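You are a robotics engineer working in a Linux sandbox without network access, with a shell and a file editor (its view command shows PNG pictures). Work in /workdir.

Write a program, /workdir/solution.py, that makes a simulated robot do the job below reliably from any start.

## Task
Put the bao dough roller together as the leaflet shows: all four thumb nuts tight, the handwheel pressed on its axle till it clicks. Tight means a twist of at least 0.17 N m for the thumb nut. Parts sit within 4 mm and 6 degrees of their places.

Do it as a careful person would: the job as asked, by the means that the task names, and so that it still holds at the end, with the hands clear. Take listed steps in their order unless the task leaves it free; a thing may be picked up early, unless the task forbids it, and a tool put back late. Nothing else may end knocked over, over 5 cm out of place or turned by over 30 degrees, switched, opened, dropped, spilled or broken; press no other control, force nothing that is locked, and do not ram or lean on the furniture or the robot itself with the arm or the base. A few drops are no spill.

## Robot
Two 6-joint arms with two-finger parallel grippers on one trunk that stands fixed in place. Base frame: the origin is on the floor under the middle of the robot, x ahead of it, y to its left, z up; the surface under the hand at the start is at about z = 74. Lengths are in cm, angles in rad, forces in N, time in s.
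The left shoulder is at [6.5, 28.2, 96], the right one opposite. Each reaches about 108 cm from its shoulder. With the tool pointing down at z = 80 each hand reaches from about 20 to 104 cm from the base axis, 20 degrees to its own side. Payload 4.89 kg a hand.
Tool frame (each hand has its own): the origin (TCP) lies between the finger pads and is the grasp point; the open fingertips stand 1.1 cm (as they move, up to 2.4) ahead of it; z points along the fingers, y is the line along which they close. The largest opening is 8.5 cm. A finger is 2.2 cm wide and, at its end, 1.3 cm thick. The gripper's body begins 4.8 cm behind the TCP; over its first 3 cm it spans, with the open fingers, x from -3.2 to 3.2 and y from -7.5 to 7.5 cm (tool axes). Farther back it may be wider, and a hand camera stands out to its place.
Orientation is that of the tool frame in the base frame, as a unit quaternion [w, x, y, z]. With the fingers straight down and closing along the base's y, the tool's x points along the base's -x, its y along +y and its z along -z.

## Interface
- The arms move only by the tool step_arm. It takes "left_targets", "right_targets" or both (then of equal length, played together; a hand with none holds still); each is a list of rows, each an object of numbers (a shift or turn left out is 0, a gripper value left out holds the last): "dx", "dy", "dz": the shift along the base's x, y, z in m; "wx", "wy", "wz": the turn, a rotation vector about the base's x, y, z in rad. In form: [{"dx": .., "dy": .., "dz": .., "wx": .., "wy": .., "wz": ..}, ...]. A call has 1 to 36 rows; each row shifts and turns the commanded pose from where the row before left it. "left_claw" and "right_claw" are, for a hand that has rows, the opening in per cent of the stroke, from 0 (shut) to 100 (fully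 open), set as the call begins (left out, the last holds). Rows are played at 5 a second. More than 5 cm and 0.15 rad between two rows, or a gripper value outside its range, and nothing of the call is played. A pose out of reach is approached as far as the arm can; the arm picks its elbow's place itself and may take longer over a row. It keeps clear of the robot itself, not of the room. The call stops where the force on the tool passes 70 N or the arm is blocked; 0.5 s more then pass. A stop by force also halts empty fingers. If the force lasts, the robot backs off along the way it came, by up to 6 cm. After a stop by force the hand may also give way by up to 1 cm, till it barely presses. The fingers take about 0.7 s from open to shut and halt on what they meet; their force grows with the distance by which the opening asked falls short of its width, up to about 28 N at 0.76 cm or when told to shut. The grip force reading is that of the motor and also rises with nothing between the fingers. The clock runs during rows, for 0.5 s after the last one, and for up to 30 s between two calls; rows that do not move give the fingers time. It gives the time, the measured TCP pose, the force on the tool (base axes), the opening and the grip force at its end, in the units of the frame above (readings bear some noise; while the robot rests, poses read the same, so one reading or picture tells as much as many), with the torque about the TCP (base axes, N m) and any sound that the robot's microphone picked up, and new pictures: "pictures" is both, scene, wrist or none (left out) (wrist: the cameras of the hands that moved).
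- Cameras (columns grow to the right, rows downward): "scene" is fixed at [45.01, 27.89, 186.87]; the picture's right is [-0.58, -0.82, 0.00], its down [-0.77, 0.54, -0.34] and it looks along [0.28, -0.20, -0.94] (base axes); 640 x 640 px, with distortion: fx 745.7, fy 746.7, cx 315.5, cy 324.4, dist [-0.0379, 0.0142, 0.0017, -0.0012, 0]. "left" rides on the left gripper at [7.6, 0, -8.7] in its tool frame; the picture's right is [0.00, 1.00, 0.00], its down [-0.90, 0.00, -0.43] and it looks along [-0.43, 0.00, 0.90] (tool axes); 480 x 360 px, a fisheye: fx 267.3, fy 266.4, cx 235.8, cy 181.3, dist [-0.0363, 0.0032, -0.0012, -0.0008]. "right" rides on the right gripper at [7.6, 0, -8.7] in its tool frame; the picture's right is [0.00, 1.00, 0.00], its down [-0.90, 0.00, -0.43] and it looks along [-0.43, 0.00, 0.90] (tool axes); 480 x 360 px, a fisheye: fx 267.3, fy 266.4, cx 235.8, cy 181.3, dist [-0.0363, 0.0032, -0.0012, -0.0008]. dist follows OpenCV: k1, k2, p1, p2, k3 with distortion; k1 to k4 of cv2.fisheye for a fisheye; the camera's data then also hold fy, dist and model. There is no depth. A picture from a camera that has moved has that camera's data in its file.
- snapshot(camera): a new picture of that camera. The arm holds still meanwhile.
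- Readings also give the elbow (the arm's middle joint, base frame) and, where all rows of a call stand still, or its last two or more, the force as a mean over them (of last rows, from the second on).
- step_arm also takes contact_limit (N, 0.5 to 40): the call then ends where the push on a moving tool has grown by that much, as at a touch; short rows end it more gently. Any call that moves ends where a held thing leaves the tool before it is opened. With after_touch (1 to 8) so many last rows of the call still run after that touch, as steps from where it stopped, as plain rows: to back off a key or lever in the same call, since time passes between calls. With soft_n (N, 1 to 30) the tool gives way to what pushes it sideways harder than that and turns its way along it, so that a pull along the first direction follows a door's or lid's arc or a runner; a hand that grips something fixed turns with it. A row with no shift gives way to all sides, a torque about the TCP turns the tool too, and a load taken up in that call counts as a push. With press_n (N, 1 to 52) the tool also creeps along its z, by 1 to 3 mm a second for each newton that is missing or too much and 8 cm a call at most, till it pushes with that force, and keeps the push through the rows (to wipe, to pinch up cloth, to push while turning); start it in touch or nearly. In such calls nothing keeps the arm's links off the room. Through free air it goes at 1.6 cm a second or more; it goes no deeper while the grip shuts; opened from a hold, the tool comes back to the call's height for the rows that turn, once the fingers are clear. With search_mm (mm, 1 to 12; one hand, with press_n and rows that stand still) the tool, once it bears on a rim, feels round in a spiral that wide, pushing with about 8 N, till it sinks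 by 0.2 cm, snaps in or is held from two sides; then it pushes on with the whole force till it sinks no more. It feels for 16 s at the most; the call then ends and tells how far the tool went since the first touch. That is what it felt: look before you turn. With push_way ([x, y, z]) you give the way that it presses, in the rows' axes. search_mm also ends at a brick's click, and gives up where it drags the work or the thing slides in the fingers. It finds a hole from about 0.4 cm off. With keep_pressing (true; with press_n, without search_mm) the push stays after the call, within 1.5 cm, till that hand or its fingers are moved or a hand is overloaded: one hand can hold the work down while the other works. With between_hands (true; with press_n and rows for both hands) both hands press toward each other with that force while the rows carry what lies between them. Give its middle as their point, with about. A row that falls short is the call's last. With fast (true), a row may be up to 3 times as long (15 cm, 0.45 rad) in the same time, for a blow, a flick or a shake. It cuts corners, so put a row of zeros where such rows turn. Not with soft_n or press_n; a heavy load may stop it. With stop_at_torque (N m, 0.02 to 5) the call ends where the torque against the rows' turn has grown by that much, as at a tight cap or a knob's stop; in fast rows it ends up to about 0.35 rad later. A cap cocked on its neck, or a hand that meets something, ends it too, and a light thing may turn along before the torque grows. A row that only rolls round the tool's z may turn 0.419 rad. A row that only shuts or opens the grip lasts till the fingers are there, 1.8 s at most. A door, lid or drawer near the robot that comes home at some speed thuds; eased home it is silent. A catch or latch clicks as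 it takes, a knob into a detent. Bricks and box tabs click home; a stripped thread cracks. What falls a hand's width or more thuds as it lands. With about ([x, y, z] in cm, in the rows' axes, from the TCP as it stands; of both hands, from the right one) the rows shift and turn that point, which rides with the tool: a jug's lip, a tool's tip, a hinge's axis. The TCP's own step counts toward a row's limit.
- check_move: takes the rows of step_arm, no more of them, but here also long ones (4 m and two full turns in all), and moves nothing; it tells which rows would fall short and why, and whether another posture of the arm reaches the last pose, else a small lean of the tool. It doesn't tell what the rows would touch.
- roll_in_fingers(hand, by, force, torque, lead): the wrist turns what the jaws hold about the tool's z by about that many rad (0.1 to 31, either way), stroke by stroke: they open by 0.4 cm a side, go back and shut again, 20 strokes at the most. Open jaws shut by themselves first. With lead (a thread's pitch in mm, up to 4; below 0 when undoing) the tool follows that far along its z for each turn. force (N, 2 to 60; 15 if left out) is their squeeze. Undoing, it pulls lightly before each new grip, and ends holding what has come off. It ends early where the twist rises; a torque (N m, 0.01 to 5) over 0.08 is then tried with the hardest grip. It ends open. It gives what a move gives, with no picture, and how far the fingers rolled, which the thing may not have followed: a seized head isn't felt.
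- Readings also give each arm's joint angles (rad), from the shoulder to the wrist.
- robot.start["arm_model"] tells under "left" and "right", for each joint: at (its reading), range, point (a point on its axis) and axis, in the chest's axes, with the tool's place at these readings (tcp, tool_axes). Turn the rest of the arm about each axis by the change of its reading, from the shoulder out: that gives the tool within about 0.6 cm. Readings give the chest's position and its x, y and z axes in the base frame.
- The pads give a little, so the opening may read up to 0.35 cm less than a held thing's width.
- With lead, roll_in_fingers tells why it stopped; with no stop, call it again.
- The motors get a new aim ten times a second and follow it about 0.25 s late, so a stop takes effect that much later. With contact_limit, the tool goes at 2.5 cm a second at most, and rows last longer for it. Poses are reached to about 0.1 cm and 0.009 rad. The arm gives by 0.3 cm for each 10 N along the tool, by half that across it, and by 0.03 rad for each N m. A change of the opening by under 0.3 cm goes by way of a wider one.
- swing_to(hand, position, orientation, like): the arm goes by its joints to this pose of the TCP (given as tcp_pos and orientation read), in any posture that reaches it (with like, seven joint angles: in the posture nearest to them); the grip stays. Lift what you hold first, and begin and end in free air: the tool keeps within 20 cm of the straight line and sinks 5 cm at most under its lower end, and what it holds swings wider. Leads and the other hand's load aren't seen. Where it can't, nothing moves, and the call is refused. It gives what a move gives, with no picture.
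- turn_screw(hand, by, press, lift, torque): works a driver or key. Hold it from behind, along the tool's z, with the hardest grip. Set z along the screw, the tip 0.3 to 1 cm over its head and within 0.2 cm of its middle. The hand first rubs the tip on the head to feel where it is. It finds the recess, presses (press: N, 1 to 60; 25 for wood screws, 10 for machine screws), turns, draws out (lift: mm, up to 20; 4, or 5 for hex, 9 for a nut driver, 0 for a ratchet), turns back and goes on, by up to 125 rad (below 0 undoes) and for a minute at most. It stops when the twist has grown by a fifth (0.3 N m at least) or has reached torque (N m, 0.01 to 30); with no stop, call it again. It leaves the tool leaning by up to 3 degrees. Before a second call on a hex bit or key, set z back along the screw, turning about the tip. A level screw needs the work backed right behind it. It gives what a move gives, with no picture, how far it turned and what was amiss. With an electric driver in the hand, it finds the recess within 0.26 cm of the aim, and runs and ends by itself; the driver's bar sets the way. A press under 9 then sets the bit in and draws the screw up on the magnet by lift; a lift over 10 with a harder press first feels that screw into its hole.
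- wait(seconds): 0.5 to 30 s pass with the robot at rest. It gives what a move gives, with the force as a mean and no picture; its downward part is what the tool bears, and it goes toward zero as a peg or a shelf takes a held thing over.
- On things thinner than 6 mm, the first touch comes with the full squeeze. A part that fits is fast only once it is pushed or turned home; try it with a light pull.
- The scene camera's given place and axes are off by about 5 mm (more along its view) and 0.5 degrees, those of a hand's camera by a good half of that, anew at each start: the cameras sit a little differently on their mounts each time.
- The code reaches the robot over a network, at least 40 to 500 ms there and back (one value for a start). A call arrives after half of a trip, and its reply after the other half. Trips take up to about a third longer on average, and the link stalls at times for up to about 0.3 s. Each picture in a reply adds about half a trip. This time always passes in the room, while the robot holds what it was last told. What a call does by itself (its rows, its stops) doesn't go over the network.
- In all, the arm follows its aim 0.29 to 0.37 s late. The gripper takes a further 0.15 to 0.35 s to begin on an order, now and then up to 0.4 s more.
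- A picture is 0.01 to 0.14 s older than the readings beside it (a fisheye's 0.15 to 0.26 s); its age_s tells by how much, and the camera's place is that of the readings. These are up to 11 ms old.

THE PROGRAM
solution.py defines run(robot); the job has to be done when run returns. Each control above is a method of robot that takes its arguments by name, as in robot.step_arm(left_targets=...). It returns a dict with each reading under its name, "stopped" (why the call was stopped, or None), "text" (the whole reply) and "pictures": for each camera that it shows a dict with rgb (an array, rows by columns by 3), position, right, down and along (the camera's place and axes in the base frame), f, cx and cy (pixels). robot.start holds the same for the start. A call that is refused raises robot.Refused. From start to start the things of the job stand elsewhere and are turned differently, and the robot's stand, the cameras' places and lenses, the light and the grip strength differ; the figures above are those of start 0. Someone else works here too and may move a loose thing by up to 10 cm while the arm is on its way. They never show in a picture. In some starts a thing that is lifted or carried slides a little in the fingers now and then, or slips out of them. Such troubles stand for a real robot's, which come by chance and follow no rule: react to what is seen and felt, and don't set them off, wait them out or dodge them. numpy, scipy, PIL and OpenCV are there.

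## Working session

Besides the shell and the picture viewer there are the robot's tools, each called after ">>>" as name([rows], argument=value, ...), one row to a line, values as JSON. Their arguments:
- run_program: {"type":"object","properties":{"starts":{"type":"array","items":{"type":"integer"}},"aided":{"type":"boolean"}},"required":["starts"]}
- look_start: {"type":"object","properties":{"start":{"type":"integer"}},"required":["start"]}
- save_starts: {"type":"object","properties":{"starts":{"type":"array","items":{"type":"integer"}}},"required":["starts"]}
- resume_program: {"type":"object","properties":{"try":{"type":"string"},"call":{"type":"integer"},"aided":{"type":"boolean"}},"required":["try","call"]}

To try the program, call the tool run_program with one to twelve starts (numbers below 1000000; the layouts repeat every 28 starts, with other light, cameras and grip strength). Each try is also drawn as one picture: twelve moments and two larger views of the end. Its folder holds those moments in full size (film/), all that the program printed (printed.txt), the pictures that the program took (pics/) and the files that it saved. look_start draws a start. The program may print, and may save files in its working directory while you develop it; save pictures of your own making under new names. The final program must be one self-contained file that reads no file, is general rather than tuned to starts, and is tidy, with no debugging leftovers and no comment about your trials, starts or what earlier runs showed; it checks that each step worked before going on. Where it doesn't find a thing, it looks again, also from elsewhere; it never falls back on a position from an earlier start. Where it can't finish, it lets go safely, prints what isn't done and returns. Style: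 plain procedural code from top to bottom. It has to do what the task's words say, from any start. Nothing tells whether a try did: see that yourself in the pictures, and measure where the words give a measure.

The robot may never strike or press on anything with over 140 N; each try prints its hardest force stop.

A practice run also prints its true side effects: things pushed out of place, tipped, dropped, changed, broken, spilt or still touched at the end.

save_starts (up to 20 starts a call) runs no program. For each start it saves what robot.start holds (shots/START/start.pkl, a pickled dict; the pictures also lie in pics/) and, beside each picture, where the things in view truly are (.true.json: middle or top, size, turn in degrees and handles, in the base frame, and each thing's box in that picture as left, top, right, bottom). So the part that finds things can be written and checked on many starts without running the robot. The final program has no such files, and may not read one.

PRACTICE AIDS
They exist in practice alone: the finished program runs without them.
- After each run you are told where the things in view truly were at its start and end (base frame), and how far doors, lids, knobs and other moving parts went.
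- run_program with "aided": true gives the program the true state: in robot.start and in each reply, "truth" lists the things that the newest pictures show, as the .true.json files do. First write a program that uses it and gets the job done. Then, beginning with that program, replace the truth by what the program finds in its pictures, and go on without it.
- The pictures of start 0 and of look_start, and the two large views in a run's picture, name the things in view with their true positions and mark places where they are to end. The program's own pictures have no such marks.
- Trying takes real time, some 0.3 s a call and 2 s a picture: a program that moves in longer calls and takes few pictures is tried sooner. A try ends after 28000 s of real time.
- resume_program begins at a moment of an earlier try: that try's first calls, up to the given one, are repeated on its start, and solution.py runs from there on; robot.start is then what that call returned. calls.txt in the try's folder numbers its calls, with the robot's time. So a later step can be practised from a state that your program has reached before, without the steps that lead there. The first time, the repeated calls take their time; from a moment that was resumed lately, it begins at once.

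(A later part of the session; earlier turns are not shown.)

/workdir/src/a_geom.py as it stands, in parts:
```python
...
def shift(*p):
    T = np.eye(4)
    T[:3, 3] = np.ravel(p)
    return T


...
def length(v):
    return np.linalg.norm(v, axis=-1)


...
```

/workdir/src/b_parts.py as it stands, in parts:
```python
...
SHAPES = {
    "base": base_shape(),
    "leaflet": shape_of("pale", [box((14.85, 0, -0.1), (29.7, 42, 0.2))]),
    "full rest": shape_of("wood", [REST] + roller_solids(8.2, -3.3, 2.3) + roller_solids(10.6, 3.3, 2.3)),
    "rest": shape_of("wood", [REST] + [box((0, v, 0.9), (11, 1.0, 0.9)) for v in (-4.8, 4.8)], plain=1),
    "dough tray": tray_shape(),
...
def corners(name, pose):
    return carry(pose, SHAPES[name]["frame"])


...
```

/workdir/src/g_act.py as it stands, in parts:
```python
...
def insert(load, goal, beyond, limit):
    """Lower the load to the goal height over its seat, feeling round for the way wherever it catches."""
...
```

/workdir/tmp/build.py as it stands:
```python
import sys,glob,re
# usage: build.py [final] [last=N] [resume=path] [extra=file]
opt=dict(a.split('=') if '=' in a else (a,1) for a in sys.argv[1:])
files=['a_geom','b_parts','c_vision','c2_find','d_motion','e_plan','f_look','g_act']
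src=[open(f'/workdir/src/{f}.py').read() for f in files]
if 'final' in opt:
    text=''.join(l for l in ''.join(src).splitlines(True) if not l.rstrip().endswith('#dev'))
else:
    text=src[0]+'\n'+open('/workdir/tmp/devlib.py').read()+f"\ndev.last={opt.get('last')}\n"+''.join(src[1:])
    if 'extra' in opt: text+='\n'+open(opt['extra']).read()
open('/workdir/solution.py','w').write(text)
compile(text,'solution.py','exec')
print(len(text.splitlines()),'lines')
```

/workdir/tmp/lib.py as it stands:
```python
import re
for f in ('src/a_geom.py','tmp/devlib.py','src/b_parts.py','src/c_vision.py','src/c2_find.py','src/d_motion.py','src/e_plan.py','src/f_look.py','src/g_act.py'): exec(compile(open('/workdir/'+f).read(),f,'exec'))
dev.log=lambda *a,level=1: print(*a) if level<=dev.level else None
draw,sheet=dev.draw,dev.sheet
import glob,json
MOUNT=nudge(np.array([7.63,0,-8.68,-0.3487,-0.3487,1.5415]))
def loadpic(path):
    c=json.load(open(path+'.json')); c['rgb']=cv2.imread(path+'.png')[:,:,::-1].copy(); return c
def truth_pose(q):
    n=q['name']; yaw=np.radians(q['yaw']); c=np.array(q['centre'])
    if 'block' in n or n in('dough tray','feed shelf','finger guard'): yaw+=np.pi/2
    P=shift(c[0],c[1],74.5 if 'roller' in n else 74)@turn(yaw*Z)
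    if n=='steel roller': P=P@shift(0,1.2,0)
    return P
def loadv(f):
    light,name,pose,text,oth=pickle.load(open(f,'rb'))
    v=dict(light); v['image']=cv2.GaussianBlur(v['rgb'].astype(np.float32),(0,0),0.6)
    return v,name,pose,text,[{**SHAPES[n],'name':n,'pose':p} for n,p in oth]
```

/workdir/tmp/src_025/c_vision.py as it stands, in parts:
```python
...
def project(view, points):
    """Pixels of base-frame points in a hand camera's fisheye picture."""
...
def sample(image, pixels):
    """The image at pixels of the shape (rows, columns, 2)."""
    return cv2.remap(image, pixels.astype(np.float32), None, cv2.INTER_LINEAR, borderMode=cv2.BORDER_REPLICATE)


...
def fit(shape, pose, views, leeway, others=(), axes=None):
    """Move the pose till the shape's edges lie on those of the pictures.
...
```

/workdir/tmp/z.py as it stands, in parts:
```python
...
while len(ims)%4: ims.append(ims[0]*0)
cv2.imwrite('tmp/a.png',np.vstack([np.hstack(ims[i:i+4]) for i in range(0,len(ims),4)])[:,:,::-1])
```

```bash
cd /workdir; timeout 500 python3 tmp/t7.py 0 1 9 13 20
```

```text
0 18s dough(l30>l 1s) thumb(l8>l 2s) thumb(r8>r 2s) thumb(r15>r 3s) handwheel(r8>r 1s)
1 15s brass(l8>l 1s) black(l8>l 1s) thumb(r8>l 2s) handwheel(r30>r 1s)
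9 18s thumb(l30>l 3s) thumb(r22>r 4s) thumb(r8>r 4s)
13 18s EARLY white block [61.6 -3.5] [69. 14.] 1s thumb(r30>r 4s)
20 21s dough(r38>r 1s) thumb(l8>l 2s) thumb(r8>r 8s) handwheel(r8>r 1s)
```

```bash
cd /workdir; cat > tmp/names.py <<'E'
import symtable,builtins,sys,ast
src=open('solution.py').read()
top=symtable.symtable(src,'s','exec')
defined={s.get_name() for s in top.get_symbols() if s.is_assigned() or s.is_imported() or s.is_namespace()}|set(dir(builtins))
used=set()
def walk(t):
    for s in t.get_symbols():
        if s.is_referenced() and (s.is_global() or t is top):
            used.add(s.get_name())
            if s.get_name() not in defined: print('undefined',s.get_name(),'in',t.get_name())
        if t is not top and t.get_type()=='function' and s.is_local() and not s.is_referenced() and s.get_name()!='_' and not any(c.lookup(s.get_name()).is_free() for c in t.get_children() if s.get_name() in c.get_identifiers()): print('unused local',s.get_name(),'in',t.get_name())
    for c in t.get_children(): walk(c)
walk(top)
print('unused globals',sorted(defined-used-set(dir(builtins))))
print('long lines',[i+1 for i,l in enumerate(src.splitlines()) if len(l)>120][:40])
E
python3 tmp/build.py final; python3 tmp/names.py; python3 tmp/build.py
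```

```text
1479 lines
unused local spacing in rims
unused local centre in rims
unused local a in rims
unused local b in rims
unused local c in rims
unused local along in rims
unused local diameter in rims
unused local centre in rectangle
unused local size in rectangle
unused local corners in rectangle
unused local tip in fingers
unused local end in hand_shape
unused local .0 in genexpr
unused local shape in fit
unused local others in fit
unused local every in fit
unused local .0 in genexpr
unused local .0 in genexpr
unused local points in calibrate
unused local slope in calibrate
unused local .0 in genexpr
unused local .0 in genexpr
unused local .0 in genexpr
unused local .0 in genexpr
unused local pose in crank_turns
unused local centre in find_fallen
unused local .0 in genexpr
unused local .0 in genexpr
unused local .0 in genexpr
unused local thing in others
unused local thing in any_grip
unused local cost in plan_righting
unused local lie in plan_righting
unused local place in step
unused local name in blocks
unused local z in blocks
unused local drop in blocks
unused local .0 in genexpr
unused local name in loose
unused local names in missing
unused local .0 in genexpr
unused globals ['ALONG_X', 'ALONG_Y', 'ALONG_Z', 'run']
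long lines [760, 764, 822, 910, 1006, 1345]
1583 lines
```

>>> run_program(starts=[1,20], aided=true)

```text
start 1: the program ran to its end; ended at 3109 s after 678 calls; force stops 0; side effects: none; picture: runs/027_start1/film.png
truly, at the start (base frame, cm): brass block middle [62.7, 22.8, 75.3], turned 76.0 degrees; brass block middle [70.8, 20.9, 75.3], turned 174.0 degrees; white block middle [59.2, -1.5, 76.0], turned 155.0 degrees; white block middle [72.8, 46.0, 76.0], turned 173.0 degrees; black block middle [71.0, 36.8, 75.2], turned 140.0 degrees; black block middle [96.7, 41.4, 75.2], turned 96.0 degrees; wooden roller middle [66.5, -22.8, 76.3], turned -8.0 degrees; steel roller middle [72.9, -24.8, 76.3], turned -7.0 degrees; finger guard middle [85.6, -23.6, 75.0], turned 73.0 degrees; feed shelf middle [87.3, 25.8, 75.0], turned -92.0 degrees; dough tray middle [92.0, 12.4, 75.1], turned 96.0 degrees; thumb nut middle [85.1, -10.8, 74.7], turned -108.0 degrees; thumb nut middle [88.3, -6.0, 74.7], turned 114.0 degrees; thumb nut middle [67.4, -8.0, 74.7], turned 92.0 degrees; thumb nut middle [62.2, -9.5, 74.7], turned 133.0 degrees; handwheel middle [105.3, -22.8, 76.1], turned 58.0 degrees
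truly, at the end (base frame, cm): brass block middle [74.6, 0.0, 76.1], turned 90.0 degrees; brass block middle [74.6, 14.0, 76.1], turned 90.0 degrees; white block middle [74.6, 13.9, 79.4], turned 90.0 degrees; white block middle [74.6, 0.0, 79.4], turned 90.0 degrees; black block middle [74.5, 14.0, 82.6], turned 90.0 degrees; black block middle [74.5, -0.1, 82.6], turned 90.0 degrees; wooden roller middle [74.6, 7.0, 77.4], turned 0.0 degrees; steel roller middle [74.6, 5.7, 81.4], turned 0.0 degrees; finger guard middle [74.4, 7.1, 84.8], turned 90.0 degrees; feed shelf middle [67.3, 7.0, 79.6], turned -90.0 degrees; dough tray middle [82.1, 6.9, 75.9], turned 90.0 degrees; thumb nut middle [76.9, 14.0, 84.9], turned -79.0 degrees; thumb nut middle [76.9, 0.0, 84.9], turned 40.0 degrees; thumb nut middle [72.1, 14.0, 84.9], turned 60.0 degrees; thumb nut middle [72.1, 0.0, 84.9], turned 104.0 degrees; handwheel middle [105.3, -22.8, 76.1], turned 58.0 degrees
the left hand was stopped: stopped in row 7 (left hand): the held thing left the tool; the commanded pose is now the measured one
the left hand was stopped: stopped in row 8 (left hand): the held thing left the tool; the commanded pose is now the measured one
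the right hand was stopped: stopped in row 1 (right hand): the held thing left the tool; the commanded pose is now the measured one
the right hand was stopped: stopped in row 2 (right hand): the held thing left the tool; the commanded pose is now the measured one
the thumb nut does not run down
the left hand was stopped: stopped in row 4 (left hand): the held thing left the tool; the commanded pose is now the measured one
the left hand was stopped: stopped in row 4 (left hand): the held thing left the tool; the commanded pose is now the measured one
the left hand was stopped: stopped in row 4 (left hand): the held thing left the tool; the commanded pose is now the measured one
the left hand was stopped: stopped in row 4 (left hand): the held thing left the tool; the commanded pose is now the measured one
the left hand was stopped: stopped in row 4 (left hand): the held thing left the tool; the commanded pose is now the measured one
the left hand was stopped: stopped in row 4 (left hand): the force on the tool changed by as much as was asked; the commanded pose now lies on the row's line, as far along as the tool got
Not fitted: thumb nut, handwheel

start 20: the program ran to its end; ended at 2115 s after 458 calls; force stops 0; side effects: none; picture: runs/027_start20/film.png
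truly, at the start (base frame, cm): brass block middle [60.7, 16.5, 75.3], turned 116.0 degrees; brass block middle [71.8, -11.9, 75.3], turned 63.0 degrees; white block middle [59.6, 3.1, 76.0], turned 71.0 degrees; white block middle [71.4, 18.3, 76.0], turned -149.0 degrees; black block middle [63.4, 26.3, 75.2], turned 76.0 degrees; black block middle [66.3, 36.8, 75.2], turned -34.0 degrees; wooden roller middle [61.3, -28.9, 76.3], turned 20.0 degrees; steel roller middle [67.9, -27.7, 76.3], turned 20.0 degrees; finger guard middle [79.5, -25.7, 75.0], turned -96.0 degrees; feed shelf middle [89.1, 30.8, 75.0], turned 96.0 degrees; dough tray middle [95.4, 8.8, 75.1], turned 59.0 degrees; thumb nut middle [92.6, 18.1, 74.7], turned -4.0 degrees; thumb nut middle [85.9, 20.6, 74.7], turned 76.0 degrees; thumb nut middle [87.7, -17.1, 74.7], turned 151.0 degrees; thumb nut middle [94.1, -20.2, 74.7], turned 150.0 degrees; handwheel middle [97.4, -31.0, 76.1], turned 140.0 degrees
truly, at the end (base frame, cm): brass block middle [74.5, 9.0, 76.1], turned 90.0 degrees; brass block middle [74.5, -5.0, 76.1], turned 90.0 degrees; white block middle [74.5, -5.1, 79.4], turned 90.0 degrees; white block middle [74.5, 9.0, 79.4], turned -90.0 degrees; black block middle [74.5, 9.0, 82.6], turned 90.0 degrees; black block middle [74.4, -5.0, 82.6], turned -90.0 degrees; wooden roller middle [74.6, 2.0, 77.4], turned 180.0 degrees; steel roller middle [74.5, 0.9, 81.4], turned 0.0 degrees; finger guard middle [74.5, 2.0, 84.8], turned -91.0 degrees; feed shelf middle [67.3, 2.1, 79.6], turned 90.0 degrees; dough tray middle [81.9, 2.1, 75.9], turned 90.0 degrees; thumb nut middle [76.9, 9.0, 84.9], turned -115.0 degrees; thumb nut middle [72.1, 9.0, 84.9], turned 43.0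 degrees; thumb nut middle [72.1, -5.0, 84.9], turned 127.0 degrees; thumb nut middle [76.9, -5.0, 84.9], turned -145.0 degrees; handwheel middle [74.5, -9.2, 81.4], turned 1.0 degrees
the right hand was stopped: stopped in row 12 (right hand): the force on the tool changed by as much as was asked; the commanded pose now lies on the row's line, as far along as the tool got
The roller is put together.
```

```bash
cd /workdir; grep -n -A400 "STEP thumb" runs/027_start1/log.txt | sed -E 's/(left|right)_(tcp_pos|force|mean force|moment|finger_gap|gripper_force): [^|]*\| //g' | cut -c1-330 | head -150
```

```text
174:[ 1033.3 c328] STEP thumb nut [67.409 -7.937 74.   ]
175-[ 1033.3 c328]   plan direct left tilt 0 width 2.2 gap 4.0 drop 0.0 seat [72.112 14.018 84.2  ] up [-0.  0.  1.] cost -0.14
176-[ 1044.6 c331]     sight thumb nut [67.442 -7.975 74.   ] off 0.05 support 0.78 err [0.04 0.02 0.  ] tilt 0
177-[ 1048.4 c332]     sight thumb nut [67.465 -7.972 74.   ] off 0.023 support 0.62 err [0.06 0.03 0.  ] tilt 0
178-[ 1052.1 c335]     gap 2.18 29.4 [0.3, 0.6, 0.7]
179-[ 1055.2 c336]     carry 12 heights [ 5. 12. 13. 13.]
180-[ 1059.2 c337]     in hand [-0.003 -0.003 -0.004] [-0.     0.002 -0.   ] support 0.7 gap 2.18 err [ 0.07 -0.02 -0.03] tilt 0 prior err [ 0.07 -0.02 -0.03] tilt 0
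181-[ 1066.6 c343]     STOP [-0.01  -0.033 -0.266] [0.1, 0.6, -0.1] [-0.02, -0.02, 0.01] 2.1 stopped in row 8 (left hand): the force on the tool changed by as much as was asked; the commanded pose now lies on the row's line, as far along as the tool got
182-[ 1066.6 c343]     down [-0.023 -0.024  0.766] [0.1, 0.6, -0.1]
183-[ 1119.0 c344]     TEXT 0.6161946564909604 0.05998200971375578 -0.0 fingers rolled: 12.497 | strokes: 6
184-[ 1120.2 c345]     sight thumb nut [72.111 14.017 84.788] off 0.178 support 0.66 err [0.01 0.02 0.09] tilt 0
185-[ 1173.4 c347]     TEXT 0.4246477456871913 0.07004142191056592 0.0009056696314146012 fingers rolled: 12.497 | strokes: 6
186-[ 1174.5 c348]     sight thumb nut [72.11  14.015 84.547] off 0.227 support 0.64 err [0.01 0.02 0.15] tilt 0
187-[ 1227.5 c350]     TEXT 0.06499203115857499 0.06804180488613816 0.0019056673216720776 fingers rolled: 12.497 | strokes: 6
188-[ 1228.7 c351]     sight thumb nut [72.111 14.015 84.312] off 0.192 support 0.64 err [0.01 0.01 0.11] tilt 0
189-[ 1245.6 c353]     TEXT 0.12447555713407654 -0.9129905893299975 0.0009056701785781662 fingers rolled: 0.716 | strokes: 2 | stopped: the twist at the wrist rose to the torque asked for
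190-[ 1246.7 c354]     sight thumb nut [72.116 14.019 84.331] off 0.033 support 0.6 err [0.02 0.02 0.13] tilt 0
191-[ 1262.0 c356]     TEXT 0.22448085805604467 -0.27898438584501883 0.000905669904996261 fingers rolled: 0.14 | strokes: 2 | stopped: the twist at the wrist rose to the torque asked for
192-[ 1263.3 c357]     sight thumb nut [72.113 14.016 84.339] off 0.085 support 0.61 err [0.01 0.02 0.14] tilt 0
193:[ 1265.1 c358] STEP thumb nut [88.311 -6.012 74.   ]
194-[ 1265.1 c358]   plan halfway right tilt 8 width 2.2 gap 4.0 drop 0 seat [79. -8. 74.] up [0. 0. 1.] cost 0.56
195-[ 1280.7 c361]     sight thumb nut [88.334 -5.981 74.   ] off 0.039 support 0.77 err [0.03 0.02 0.  ] tilt 0
196-[ 1284.4 c362]     sight thumb nut [88.365 -5.961 74.   ] off 0.037 support 0.72 err [0.07 0.04 0.  ] tilt 0
197-[ 1288.1 c365]     gap 2.15 29.2 [0.5, 0.5, 0.4]
198-[ 1291.2 c366]     carry 10 heights [6. 6. 6. 6.]
199-[ 1291.9 c367]     STOP [-2.232 -9.1   -0.666] [1.0, 0.5, -0.1] [-0.01, 0.0, 0.0] 0.0 stopped in row 1 (right hand): the held thing left the tool; the commanded pose is now the measured one
200-[ 1291.9 c367] TROUBLE the right hand was stopped: stopped in row 1 (right hand): the held thing left the tool; the commanded pose is now the measured one
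201-[ 1344.5 c382]     fallen thumb nut [87.571 -9.841 74.827] up [ 0.056 -0.006  0.998] 0.71 err [-0.03  0.06  0.13] tilt 180
202-[ 1370.3 c385]     fallen thumb nut [87.587 -9.823 74.799] up [-0.07  -0.016  0.997] 0.64 err [-0.01  0.08  0.1 ] tilt 180
203:[ 1370.3 c385] STEP thumb nut [ 85.097 -10.801  74.   ]
204-[ 1370.3 c385]   plan halfway right tilt 0 width 2.2 gap 4.0 drop 0 seat [79. -8. 74.] up [0. 0. 1.] cost 0.0
205-[ 1387.5 c387]     sight thumb nut [ 85.137 -10.769  74.   ] off 0.052 support 0.82 err [0.04 0.03 0.  ] tilt 0
206-[ 1391.3 c388]     sight thumb nut [ 85.148 -10.775  74.   ] off 0.013 support 0.54 err [0.05 0.02 0.  ] tilt 0
207-[ 1395.0 c391]     gap 2.13 28.8 [0.7, 0.1, 0.0]
208-[ 1398.0 c392]     carry 5 heights [6. 6.]
209-[ 1398.8 c393]     STOP [-6.549 -1.161 -0.75 ] [0.4, -1.4, -1.0] [0.04, 0.05, 0.02] 0.0 stopped in row 2 (right hand): the held thing left the tool; the commanded pose is now the measured one
210-[ 1398.8 c393] TROUBLE the right hand was stopped: stopped in row 2 (right hand): the held thing left the tool; the commanded pose is now the measured one
211-[ 1448.8 c408]     fallen thumb nut [82.682 -5.175 74.819] up [-0.028 -0.036  0.999] 0.68 err [-0.02  0.03  0.12] tilt 0
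212-[ 1471.2 c411]     fallen thumb nut [82.666 -5.162 74.814] up [ 0.042 -0.018  0.999] 0.67 err [-0.04  0.04  0.11] tilt 0
213:[ 1471.2 c411] STEP thumb nut [82.695 -5.151 74.   ]
214-[ 1471.2 c411]   plan halfway right tilt 0 width 2.2 gap 4.0 drop 0 seat [79. -8. 74.] up [0. 0. 1.] cost 0.0
215-[ 1495.3 c413]     sight thumb nut [82.666 -5.221 74.   ] off 0.076 support 0.77 err [-0.03 -0.02  0.  ] tilt 0
216-[ 1499.0 c414]     sight thumb nut [82.671 -5.239 74.   ] off 0.019 support 0.59 err [-0.03 -0.04  0.  ] tilt 0
217-[ 1503.0 c417]     gap 2.14 28.5 [-0.7, -0.5, 2.5]
218-[ 1506.0 c418]     carry 8 heights [6. 6. 6.]
219-[ 1508.8 c419]     in hand [0.001 0.003 0.131] [0.    0.005 0.   ] support 0.79 gap 2.14 err [ 0.07 -0.    0.05] tilt 1 prior err [ 0.07 -0.   -0.08] tilt 1
220-[ 1513.8 c421]     STOP [ 0.022 -0.006 -0.591] [0.3, 0.5, -0.4] [0.0, -0.04, -0.01] 2.14 stopped in row 10 (right hand): the force on the tool changed by as much as was asked; the commanded pose now lies on the row's line, as far along as the tool got
221-[ 1518.1 c424]     sight thumb nut [78.971 -7.98  74.   ] off 0.036 support 0.84 err [ 0.07  0.02 -0.  ] tilt 0
222-[ 1518.1 c424]   plan direct left tilt 0 width 2.2 gap 4.0 drop 0.0 seat [76.912 14.017 84.2  ] up [-0.  0.  1.] cost -0.14
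223-[ 1528.8 c427]     sight thumb nut [79.01  -7.947 74.   ] off 0.051 support 0.74 err [0.11 0.05 0.  ] tilt 0
224-[ 1532.6 c428]     sight thumb nut [79.025 -7.942 74.   ] off 0.015 support 0.6 err [0.12 0.06 0.  ] tilt 0
225-[ 1536.6 c431]     gap 2.2 28.6 [-0.2, 1.4, -1.2]
226-[ 1541.1 c432]     carry 12 heights [ 9. 13. 13. 13.]
227-[ 1544.9 c433]     in hand [ 0.002 -0.001  0.019] [ 0.    -0.004  0.   ] support 0.7 gap 2.2 err [ 0.15 -0.    0.01] tilt 0 prior err [ 0.15 -0.   -0.01] tilt 0
228-[ 1552.3 c439]     STOP [-0.065 -0.048 -0.279] [0.2, 0.6, 0.4] [0.03, 0.01, -0.02] 2.2 stopped in row 9 (left hand): the force on the tool changed by as much as was asked; the commanded pose now lies on the row's line, as far along as the tool got
229-[ 1552.3 c439]     down [-0.038 -0.069  0.779] [0.2, 0.6, 0.4]
230-[ 1604.4 c440]     TEXT 0.4687388459674158 0.0700414219105659 -1.2493159439897957e-17 fingers rolled: 12.497 | strokes: 6
231-[ 1605.6 c441]     sight thumb nut [76.911 14.013 84.84 ] off 0.138 support 0.65 err [0.01 0.01 0.14] tilt 0
232-[ 1659.5 c443]     TEXT 0.3345372837966343 0.0700414219105659 -0.0010943289283392747 fingers rolled: 12.497 | strokes: 6
233-[ 1660.7 c444]     sight thumb nut [76.91  14.022 84.565] off 0.209 support 0.64 err [0.01 0.02 0.16] tilt 0
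234-[ 1714.5 c446]     TEXT 0.044662346430013766 0.07404023174786005 0.0019056626094800047 fingers rolled: 12.497 | strokes: 6
235-[ 1715.7 c447]     sight thumb nut [76.909 14.017 84.298] off 0.236 support 0.63 err [0.01 0.02 0.1 ] tilt 0
236-[ 1732.6 c449]     TEXT 0.13450594448285713 -0.14418299767408257 -9.432972391156574e-05 fingers rolled: 0.942 | strokes: 2 | stopped: the twist at the wrist rose to the torque asked for
237-[ 1733.8 c450]     sight thumb nut [76.911 14.019 84.274] off 0.08 support 0.63 err [0.01 0.02 0.07] tilt 0
238-[ 1747.6 c452]     TEXT 0.15451145625092044 -0.14817363817625542 0.0019056657509368437 fingers rolled: 0.122 | strokes: 2 | stopped: the twist at the wrist rose to the torque asked for
239-[ 1748.7 c453]     sight thumb nut [76.912 14.019 84.343] off 0.009 support 0.65 err [0.01 0.02 0.14] tilt 0
240:[ 1750.5 c454] STEP thumb nut [62.33 -9.51 74.  ]
241-[ 1750.5 c454]   plan direct right tilt 0 width 2.2 gap 4.0 drop 0.0 seat [72.109  0.018 84.2  ] up [-0. -0.  1.] cost 0.0
242-[ 1759.1 c457]     sight thumb nut [62.306 -9.548 74.   ] off 0.045 support 0.83 err [ 0.11 -0.05  0.  ] tilt 0
243-[ 1762.8 c458]     sight thumb nut [62.309 -9.534 74.   ] off 0.014 support 0.7 err [ 0.11 -0.03  0.  ] tilt 0
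244-[ 1766.5 c461]     gap 2.2 29.1 [0.2, 0.4, 0.9]
245-[ 1769.5 c462]     carry 9 heights [ 6.  6. 13.]
246-[ 1772.9 c463]     in hand [-0.004  0.003  0.024] [0.    0.007 0.   ] support 0.73 gap 2.2 err [0.02 0.02 0.02] tilt 0 prior err [0.02 0.01 0.  ] tilt 0
247-[ 1780.3 c469]     STOP [-0.028 -0.014 -0.304] [0.0, 0.8, 1.0] [-0.04, -0.05, -0.01] 2.2 stopped in row 9 (right hand): the force on the tool changed by as much as was asked; the commanded pose now lies on the row's line, as far along as the tool got
248-[ 1780.3 c469]     down [0.032 0.014 0.804] [0.0, 0.8, 1.0]
249-[ 1831.8 c470]     TEXT 0.6240038503985432 0.07004142191056592 0.003999994666679459 fingers rolled: 12.497 | strokes: 6
250-[ 1833.0 c471]     sight thumb nut [72.107  0.015 84.773] off 0.231 support 0.72 err [0.01 0.02 0.07] tilt 0
251-[ 1886.3 c473]     TEXT 0.46484972862474816 0.07004142191056587 -0.002094322057301635 fingers rolled: 12.497 | strokes: 6
252-[ 1887.5 c474]     sight thumb nut [72.109  0.007 84.521] off 0.273 support 0.68 err [0.01 0.01 0.12] tilt 0
253-[ 1940.4 c476]     TEXT 0.18474511935339777 0.0800373262753202 0.0009056696314150034 fingers rolled: 12.497 | strokes: 6
254-[ 1941.6 c477]     sight thumb nut [72.108  0.015 84.352] off 0.172 support 0.61 err [0.01 0.01 0.15] tilt 0
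255-[ 1956.3 c479]     TEXT 0.034494923718654924 -0.6491918933087544 0.0009056674427717926 fingers rolled: 0.314 | strokes: 2 | stopped: the twist at the wrist rose to the torque asked for
256-[ 1957.5 c480]     sight thumb nut [72.109  0.017 84.31 ] off 0.046 support 0.61 err [0.01 0.02 0.11] tilt 0
257-[ 1971.8 c482]     TEXT 0.17447940557570618 -0.09402476275133138 -0.0020943244393597945 fingers rolled: 0.0 | strokes: 2 | stopped: the twist at the wrist rose to the torque asked for
258-[ 1972.9 c483]     sight thumb nut [72.108  0.015 84.322] off 0.042 support 0.59 err [0.01 0.01 0.12] tilt 0
259:[ 1974.7 c484] STEP thumb nut [87.551 -9.864 74.   ]
260-[ 1974.7 c484]   plan direct right tilt 0 width 2.2 gap 4.0 drop 0.0 seat [76.909  0.017 84.2  ] up [ 0. -0.  1.] cost 0.0
261-[ 1979.0 c486]     sight thumb nut [87.541 -9.828 74.   ] off 0.037 support 0.66 err [-0.06  0.07  0.  ] tilt 180
262-[ 1982.8 c487]     sight thumb nut [87.545 -9.819 74.   ] off 0.01 support 0.45 err [-0.06  0.08  0.  ] tilt 180
263-[ 1986.7 c490]     gap 2.08 27.9 [-0.3, 0.3, 0.8]
264-[ 1989.8 c491]     carry 9 heights [ 6.  6. 13.]
265-[ 1993.2 c492]     in hand [-0.003  0.001 -0.017] [-0.     0.004  0.   ] support 0.46 gap 2.08 err [ 0.02 -0.01 -0.02] tilt 179 prior err [ 0.02 -0.01  0.  ] tilt 179
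266-[ 2000.6 c498]     down [0.021 0.082 0.453] [0.7, -0.2, -0.5]
267-[ 2053.0 c499]     TEXT 0.4130143828467392 0.06804180488613815 -0.0005500962423474043 fingers rolled: 12.497 | strokes: 6
268-[ 2054.2 c500]     sight thumb nut [76.905  0.013 84.361] off 0.292 support 0.51 err [0.01 0.01 0.16] tilt 180
269-[ 2107.9 c502]     TEXT 0.17457756868031415 0.0700414219105659 -9.432953525369736e-05 fingers rolled: 12.497 | strokes: 6
270-[ 2109.1 c503]     sight thumb nut [76.908  0.017 84.161] off 0.273 support 0.49 err [ 0.01  0.12 -0.04] tilt 180
271-[ 2162.3 c505]     TEXT 0.024535759165307702 0.06804180488613813 -9.432958241833896e-05 fingers rolled: 12.497 | strokes: 6
272-[ 2163.5 c506]     sight thumb nut [76.906  0.012 84.139] off 0.125 support 0.56 err [ 0.01  0.01 -0.06] tilt 180
273-[ 2217.1 c508]     TEXT 0.21475984548350624 0.06604205176848958 -0.0010943253056945506 fingers rolled: 12.497 | strokes: 6
274-[ 2218.3 c509]     sight thumb nut [76.908  0.013 84.235] off 0.139 support 0.45 err [-0.09  0.01  0.04] tilt 180
275-[ 2271.5 c511]     TEXT 0.004660855638891626 0.06804180488613812 0.000905667442771681 fingers rolled: 12.497 | strokes: 6
276-[ 2272.7 c512]     sight thumb nut [76.907  0.011 84.096] off 0.118 support 0.59 err [ 0.01  0.01 -0.1 ] tilt 180
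277-[ 2325.6 c514]     TEXT -0.015182720293772878 0.07603941659901947 0.0009056696314148918 fingers rolled: 12.497 | strokes: 6
278-[ 2326.8 c515]     sight thumb nut [76.906  0.017 84.057] off 0.157 support 0.49 err [ 0.11  0.02 -0.14] tilt 180
279-[ 2380.3 c517]     TEXT 0.13500459892771044 0.07204089885837855 0.001905662609480007 fingers rolled: 12.497 | strokes: 6
280-[ 2381.5 c518]     sight thumb nut [76.907  0.022 84.108] off 0.216 support 0.58 err [ 0.01 -0.08 -0.09] tilt 180
281-[ 2434.7 c520]     TEXT 0.13456697999362888 0.061980150777138865 -0.001094328701922268 fingers rolled: 12.497 | strokes: 6
282-[ 2435.8 c521]     sight thumb nut [76.906  0.014 84.138] off 0.196 support 0.53 err [ 0.01  0.01 -0.06] tilt 180
283-[ 2489.4 c523]     TEXT 0.14461909124936412 0.07404023174786004 0.0009056688106716107 fingers rolled: 12.497 | strokes: 6
284-[ 2490.6 c524]     sight thumb nut [76.906  0.007 84.081] off 0.224 support 0.63 err [ 0.01  0.01 -0.12] tilt 180
285-[ 2491.7 c525] TROUBLE the thumb nut does not run down
286-[ 2542.0 c540]     fallen thumb nut [72.146 13.973 85.074] up [-0.048  0.013  0.999] 0.82 err [ 0.04 -0.03  0.17] tilt 0
287-[ 2564.6 c543]     fallen thumb nut [72.14  13.984 85.063] up [-0.052  0.033  0.998] 0.77 err [ 0.04 -0.02  0.16] tilt 0
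288:[ 2564.6 c543] STEP thumb nut [72.163 13.95  84.364]
289-[ 2564.6 c543]   plan righting left tilt 0 width 2.2 gap 4.0 drop 0 seat [73.    28.004 73.95 ] up [-0. -0.  1.] cost 0.96
290-[ 2581.6 c545]     sight thumb nut [72.154 13.951 84.364] off 0.009 support 0.7 err [ 0.03 -0.01  0.16] tilt 0
291-[ 2585.3 c546]     sight thumb nut [72.151 13.952 84.364] off 0.004 support 0.64 err [ 0.02 -0.01  0.16] tilt 0
292-[ 2589.0 c549]     gap 2.19 28.7 [-1.6, 0.1, 0.8]
293-[ 2590.7 c550]     STOP [-0.026  0.151  1.114] [0.8, 0.7, -0.1] [-0.02, 0.03, 0.0] 0.0 stopped in row 4 (left hand): the held thing left the tool; the commanded pose is now the measured one
294-[ 2590.7 c550] TROUBLE the left hand was stopped: stopped in row 4 (left hand): the held thing left the tool; the commanded pose is now the measured one
295-[ 2637.8 c565]     fallen thumb nut [72.12  13.985 85.047] up [ 0.079 -0.03   0.996] 0.74 err [ 0.02 -0.01  0.15] tilt 0
296-[ 2658.9 c568]     fallen thumb nut [72.131 13.956 85.076] up [-0.073  0.027  0.997] 0.73 err [ 0.03 -0.04  0.18] tilt 0
297:[ 2658.9 c568] STEP thumb nut [72.169 13.92  84.378]
298-[ 2658.9 c568]   plan righting left tilt 0 width 2.2 gap 3.4 drop 0 seat [73.091 28.004 74.087] up [-0.113 -0.065  0.991] cost 0.93
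299-[ 2679.7 c570]     sight thumb nut [72.229 13.905 84.378] off 0.061 support 0.71 err [ 0.09 -0.06  0.18] tilt 0
300-[ 2683.5 c571]     sight thumb nut [72.238 13.893 84.378] off 0.015 support 0.56 err [ 0.1  -0.07  0.18] tilt 0
301-[ 2687.6 c574]     gap 2.23 28.6 [-0.7, 1.8, 0.5]
302-[ 2689.6 c575]     STOP [-0.023 -0.019  0.726] [-0.2, 0.2, -0.5] [-0.03, 0.04, 0.0] 0.01 stopped in row 4 (left hand): the held thing left the tool; the commanded pose is now the measured one
303-[ 2689.6 c575] TROUBLE the left hand was stopped: stopped in row 4 (left hand): the held thing left the tool; the commanded pose is now the measured one
304-[ 2736.5 c590]     fallen thumb nut [72.121 13.988 85.066] up [ 0.064 -0.006  0.998] 0.75 err [ 0.02 -0.01  0.17] tilt 0
305-[ 2760.4 c593]     fallen thumb nut [72.113 13.975 85.078] up [ 0.065 -0.033  0.997] 0.75 err [ 0.02 -0.02  0.18] tilt 0
306:[ 2760.4 c593] STEP thumb nut [72.151 13.938 84.38 ]
307-[ 2760.4 c593]   plan righting left tilt 0 width 2.2 gap 2.9 drop 0 seat [73.091 27.996 74.087] up [0.113 0.065 0.991] cost 0.94
308-[ 2783.2 c595]     sight thumb nut [72.221 13.895 84.38 ] off 0.082 support 0.69 err [ 0.09 -0.07  0.18] tilt 0
309-[ 2787.0 c596]     sight thumb nut [72.147 13.941 84.38 ] off 0.087 support 0.6 err [ 0.01 -0.02  0.18] tilt 0
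310-[ 2790.9 c599]     gap 2.19 28.8 [-1.6, 2.0, 0.0]
311-[ 2792.8 c600]     STOP [-0.066 -0.076  0.725] [1.4, 0.5, 0.0] [0.0, 0.03, -0.02] 0.01 stopped in row 4 (left hand): the held thing left the tool; the commanded pose is now the measured one
312-[ 2792.8 c600] TROUBLE the left hand was stopped: stopped in row 4 (left hand): the held thing left the tool; the commanded pose is now the measured one
313-[ 2840.2 c615]     fallen thumb nut [72.129 13.987 85.067] up [-0.063  0.01   0.998] 0.77 err [ 0.03 -0.01  0.17] tilt 0
314-[ 2864.3 c618]     fallen thumb nut [72.124 13.984 85.072] up [-0.061  0.014  0.998] 0.76 err [ 0.02 -0.02  0.17] tilt 0
315:[ 2864.3 c618] STEP thumb nut [72.158 13.958 84.373]
316-[ 2864.3 c618]   plan righting left tilt 0 width 2.2 gap 2.9 drop 0 seat [73.091 28.004 74.087] up [-0.113 -0.065  0.991] cost 0.92
317-[ 2886.3 c620]     sight thumb nut [72.118 13.937 84.373] off 0.046 support 0.64 err [-0.02 -0.04  0.17] tilt 0
318-[ 2890.1 c621]     sight thumb nut [72.145 13.945 84.373] off 0.029 support 0.58 err [ 0.01 -0.03  0.17] tilt 0
319-[ 2893.9 c624]     gap 2.2 28.8 [0.2, 3.4, 0.9]
320-[ 2895.9 c625]     STOP [-0.038 -0.015  0.806] [0.0, -0.1, 0.7] [-0.02, 0.03, 0.0] 0.02 stopped in row 4 (left hand): the held thing left the tool; the commanded pose is now the measured one
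321-[ 2895.9 c625] TROUBLE the left hand was stopped: stopped in row 4 (left hand): the held thing left the tool; the commanded pose is now the measured one
322-[ 2943.1 c640]     fallen thumb nut [72.122 13.985 85.074] up [-0.057  0.016  0.998] 0.76 err [ 0.02 -0.02  0.17] tilt 0
323-[ 2967.2 c643]     fallen thumb nut [72.111 13.966 85.081] up [ 0.067 -0.022  0.997] 0.75 err [ 0.01 -0.03  0.18] tilt 0
```

```bash
cd /workdir; cat > tmp/zoom.py <<'E'
import sys; sys.path.insert(0,'tmp')
from lib import *
ims=[]
for f in sys.argv[1:]:
    v,name,pose,text,oth=loadv(f)
    px=project(v,corners(name,pose)); c=(px.min(0)+px.max(0))/2; r=int((px.max(0)-px.min(0)).max()/2+12)
    im=cv2.getRectSubPix(v['rgb'],(2*r,2*r),(float(c[0]),float(c[1])))
    im=cv2.resize((255*(im/255.)**0.8).astype(np.uint8),(330,330),interpolation=cv2.INTER_CUBIC)
    cv2.putText(im,f[-22:-4],(3,14),0,0.5,(255,0,255),1); ims.append(im)
sheet(ims,'tmp/a.png',min(4,len(ims)))
E
cd runs/027_start1; F=$(ls v0486* v0487* v0492* v0500* v0457* v0458* v0463* v0471* v0385* v0411* v0413* v0414* | sed 's#^#runs/027_start1/#'); cd ../..; python3 tmp/zoom.py $F
```

```text
(no output)
```

View /workdir/tmp/a.png

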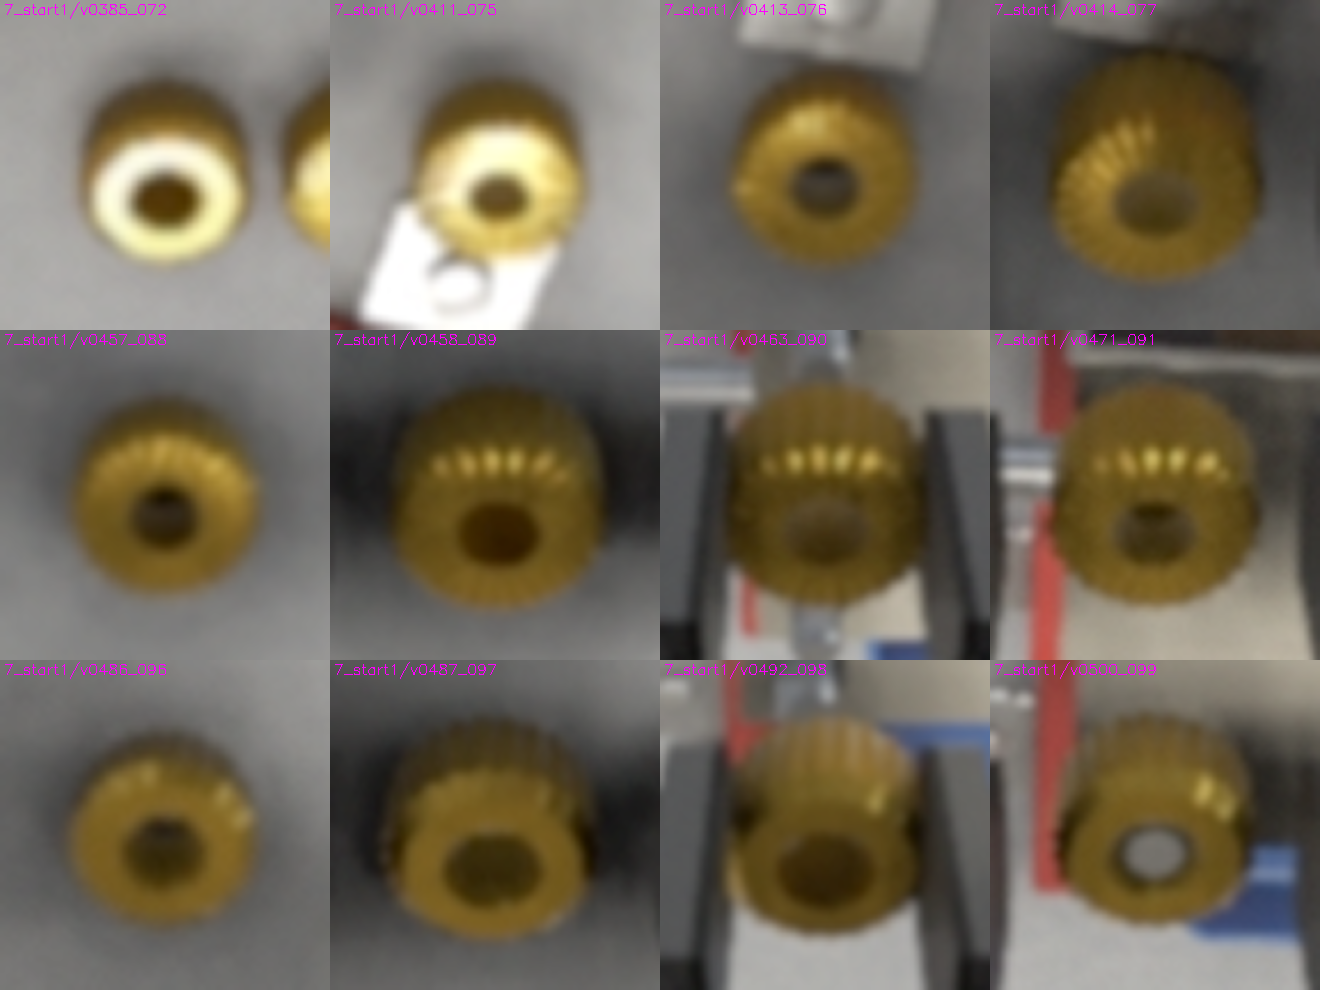

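```bash
cd /workdir; cat > tmp/t11.py <<'E'
import sys; sys.path.insert(0,'tmp')
from lib import *
def maps(files):
    vs=[loadv(f) for f in files]
    name,pose=vs[-1][1],vs[-1][2]
    pose=shift(*pose[:2,3],74)
    views=[v[0] for v in vs]
    pose=fit(SHAPES[name],pose,views,(0.1,0.1,0,0,0,0))[0]
    out={}
    for v in views:
        eye=v['pose'][:3,3]-pose[:3,3]; a0=np.arctan2(eye[1],eye[0])
        print(' eye',eye)
        rs=np.arange(0.25,1.3,0.025)
        for z,lab,angs in ((1.4,'side',[np.pi/2,-np.pi/2]),(1.4,'far',[np.pi]),(1.4,'near',[0]),(0,'near',[0])):
            prof=0
            for A in angs:
                a=a0+A+np.linspace(-0.3,0.3,9)
                pts=pose[:3,3]+np.stack([rs[:,None]*np.cos(a),rs[:,None]*np.sin(a),np.full((len(rs),9),z)],-1)
                im=sample(v['image'],project(v,pts)).mean(1)
                prof=prof+length(np.gradient(im,axis=0))/(im.mean()+30)
            pk=[(round(float(rs[i]),2),round(float(prof[i]),2)) for i in range(1,len(rs)-1) if prof[i]>prof[i-1] and prof[i]>=prof[i+1] and prof[i]>0.04*len(angs)]
            print('   z',z,lab,pk)
g=lambda *n:[glob.glob(f'runs/027_start1/v{k:04d}_*.pkl')[0] for k in n]
print('down'); maps(g(385,486,487))
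print('up'); maps(g(411,413,414))
print('up'); maps(g(457,458))
E
python3 tmp/t11.py; grep -h "left the tool" -B4 runs/025_start1[36]/log.txt | cut -c1-170 | head -30
```

```text
down
 eye [  4.144 -11.059  18.842]
   z 1.4 side [(0.45, 0.33), (0.93, 0.27), (1.15, 0.08)]
   z 1.4 far [(0.43, 0.13), (0.5, 0.13), (0.55, 0.13), (0.95, 0.07)]
   z 1.4 near [(0.43, 0.15), (0.93, 0.14)]
   z 0 near [(0.43, 0.06), (1.0, 0.08)]
 eye [-7.651 -1.517 17.719]
   z 1.4 side [(0.48, 0.16), (1.1, 0.1)]
   z 1.4 far [(0.53, 0.07), (1.03, 0.05)]
   z 1.4 near [(0.4, 0.12), (1.13, 0.06)]
   z 0 near [(0.55, 0.05), (1.0, 0.07)]
 eye [-7.406 -1.58  11.567]
   z 1.4 side [(0.5, 0.25), (0.93, 0.31)]
   z 1.4 far [(0.58, 0.09), (1.0, 0.06)]
   z 1.4 near [(0.38, 0.12), (1.15, 0.08)]
   z 0 near [(0.98, 0.07)]
up
 eye [  3.882 -10.936  18.704]
   z 1.4 side [(0.33, 0.25), (0.7, 0.09), (0.78, 0.09), (0.95, 0.1)]
   z 1.4 far [(0.48, 0.1), (1.1, 0.05), (1.18, 0.05)]
   z 1.4 near [(0.28, 0.13), (0.93, 0.13)]
   z 0 near [(0.83, 0.06)]
 eye [-1.432  7.653 17.746]
   z 1.4 side [(0.4, 0.16), (1.08, 0.12)]
   z 1.4 far [(0.43, 0.07), (1.0, 0.04)]
   z 1.4 near [(0.4, 0.14), (1.08, 0.12)]
   z 0 near [(0.53, 0.12), (1.18, 0.11)]
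 eye [-1.661  7.465 11.427]
   z 1.4 side [(0.43, 0.17), (1.0, 0.14), (1.13, 0.14)]
   z 1.4 far [(0.45, 0.08), (1.03, 0.05)]
   z 1.4 near [(0.98, 0.06)]
   z 0 near [(0.93, 0.05), (1.13, 0.13)]
up
 eye [-7.618 -1.538 17.562]
   z 1.4 side [(0.4, 0.17), (1.08, 0.12)]
   z 1.4 far [(0.4, 0.1), (1.0, 0.07)]
   z 1.4 near [(0.45, 0.13), (1.08, 0.13)]
   z 0 near [(0.5, 0.14), (1.03, 0.06)]
 eye [-7.508 -1.448 11.562]
   z 1.4 side [(0.43, 0.22), (1.08, 0.13)]
   z 1.4 far [(0.43, 0.11), (1.0, 0.06)]
   z 1.4 near [(0.43, 0.09), (0.8, 0.13), (1.03, 0.16)]
   z 0 near [(0.98, 0.07)]
[  131.8 c33]     sight dough tray [93.839 10.156 74.   ] off 0.088 support 0.66 err [-0.06  0.06 -0.  ] tilt 0
[  135.5 c34]     sight dough tray [93.898 10.099 74.   ] off 0.083 support 0.49 err [-0. -0. -0.] tilt 0
[  139.6 c37]     gap 6.6 21.7 [0.4, 0.8, 0.2]
[  139.6 c37]     sight dough tray [93.907 10.109 74.   ] off 0.013 support 0.47 err [ 0.01  0.01 -0.  ] tilt 0
[  150.1 c40]     STOP [ 0.144 -0.025  0.136] [0.3, -0.3, 0.9] [-0.02, 0.0, -0.01] 0.0 stopped in row 9 (left hand): the held thing left the tool; the commanded pose is n
[  150.1 c40] TROUBLE the left hand was stopped: stopped in row 9 (left hand): the held thing left the tool; the commanded pose is now the measured one
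--
[  131.9 c33]     sight dough tray [76.983 36.087 74.   ] off 0.06 support 0.73 err [-0.02 -0.01  0.  ] tilt 0
[  135.7 c34]     sight dough tray [76.942 36.06  74.   ] off 0.048 support 0.45 err [-0.06 -0.04  0.  ] tilt 0
[  140.0 c37]     gap 6.59 30.6 [0.5, 0.4, -0.1]
[  140.0 c37]     sight dough tray [76.757 35.889 74.   ] off 0.252 support 0.45 err [-0.24 -0.21  0.  ] tilt 0
[  144.6 c39]     STOP [14.979 -2.067 -0.05 ] [0.2, 1.0, 0.2] [-0.12, -0.04, 0.03] 3.63 stopped in row 13 (left hand): the held thing left the tool; the commanded pose is
[  144.6 c39] TROUBLE the left hand was stopped: stopped in row 13 (left hand): the held thing left the tool; the commanded pose is now the measured one
```

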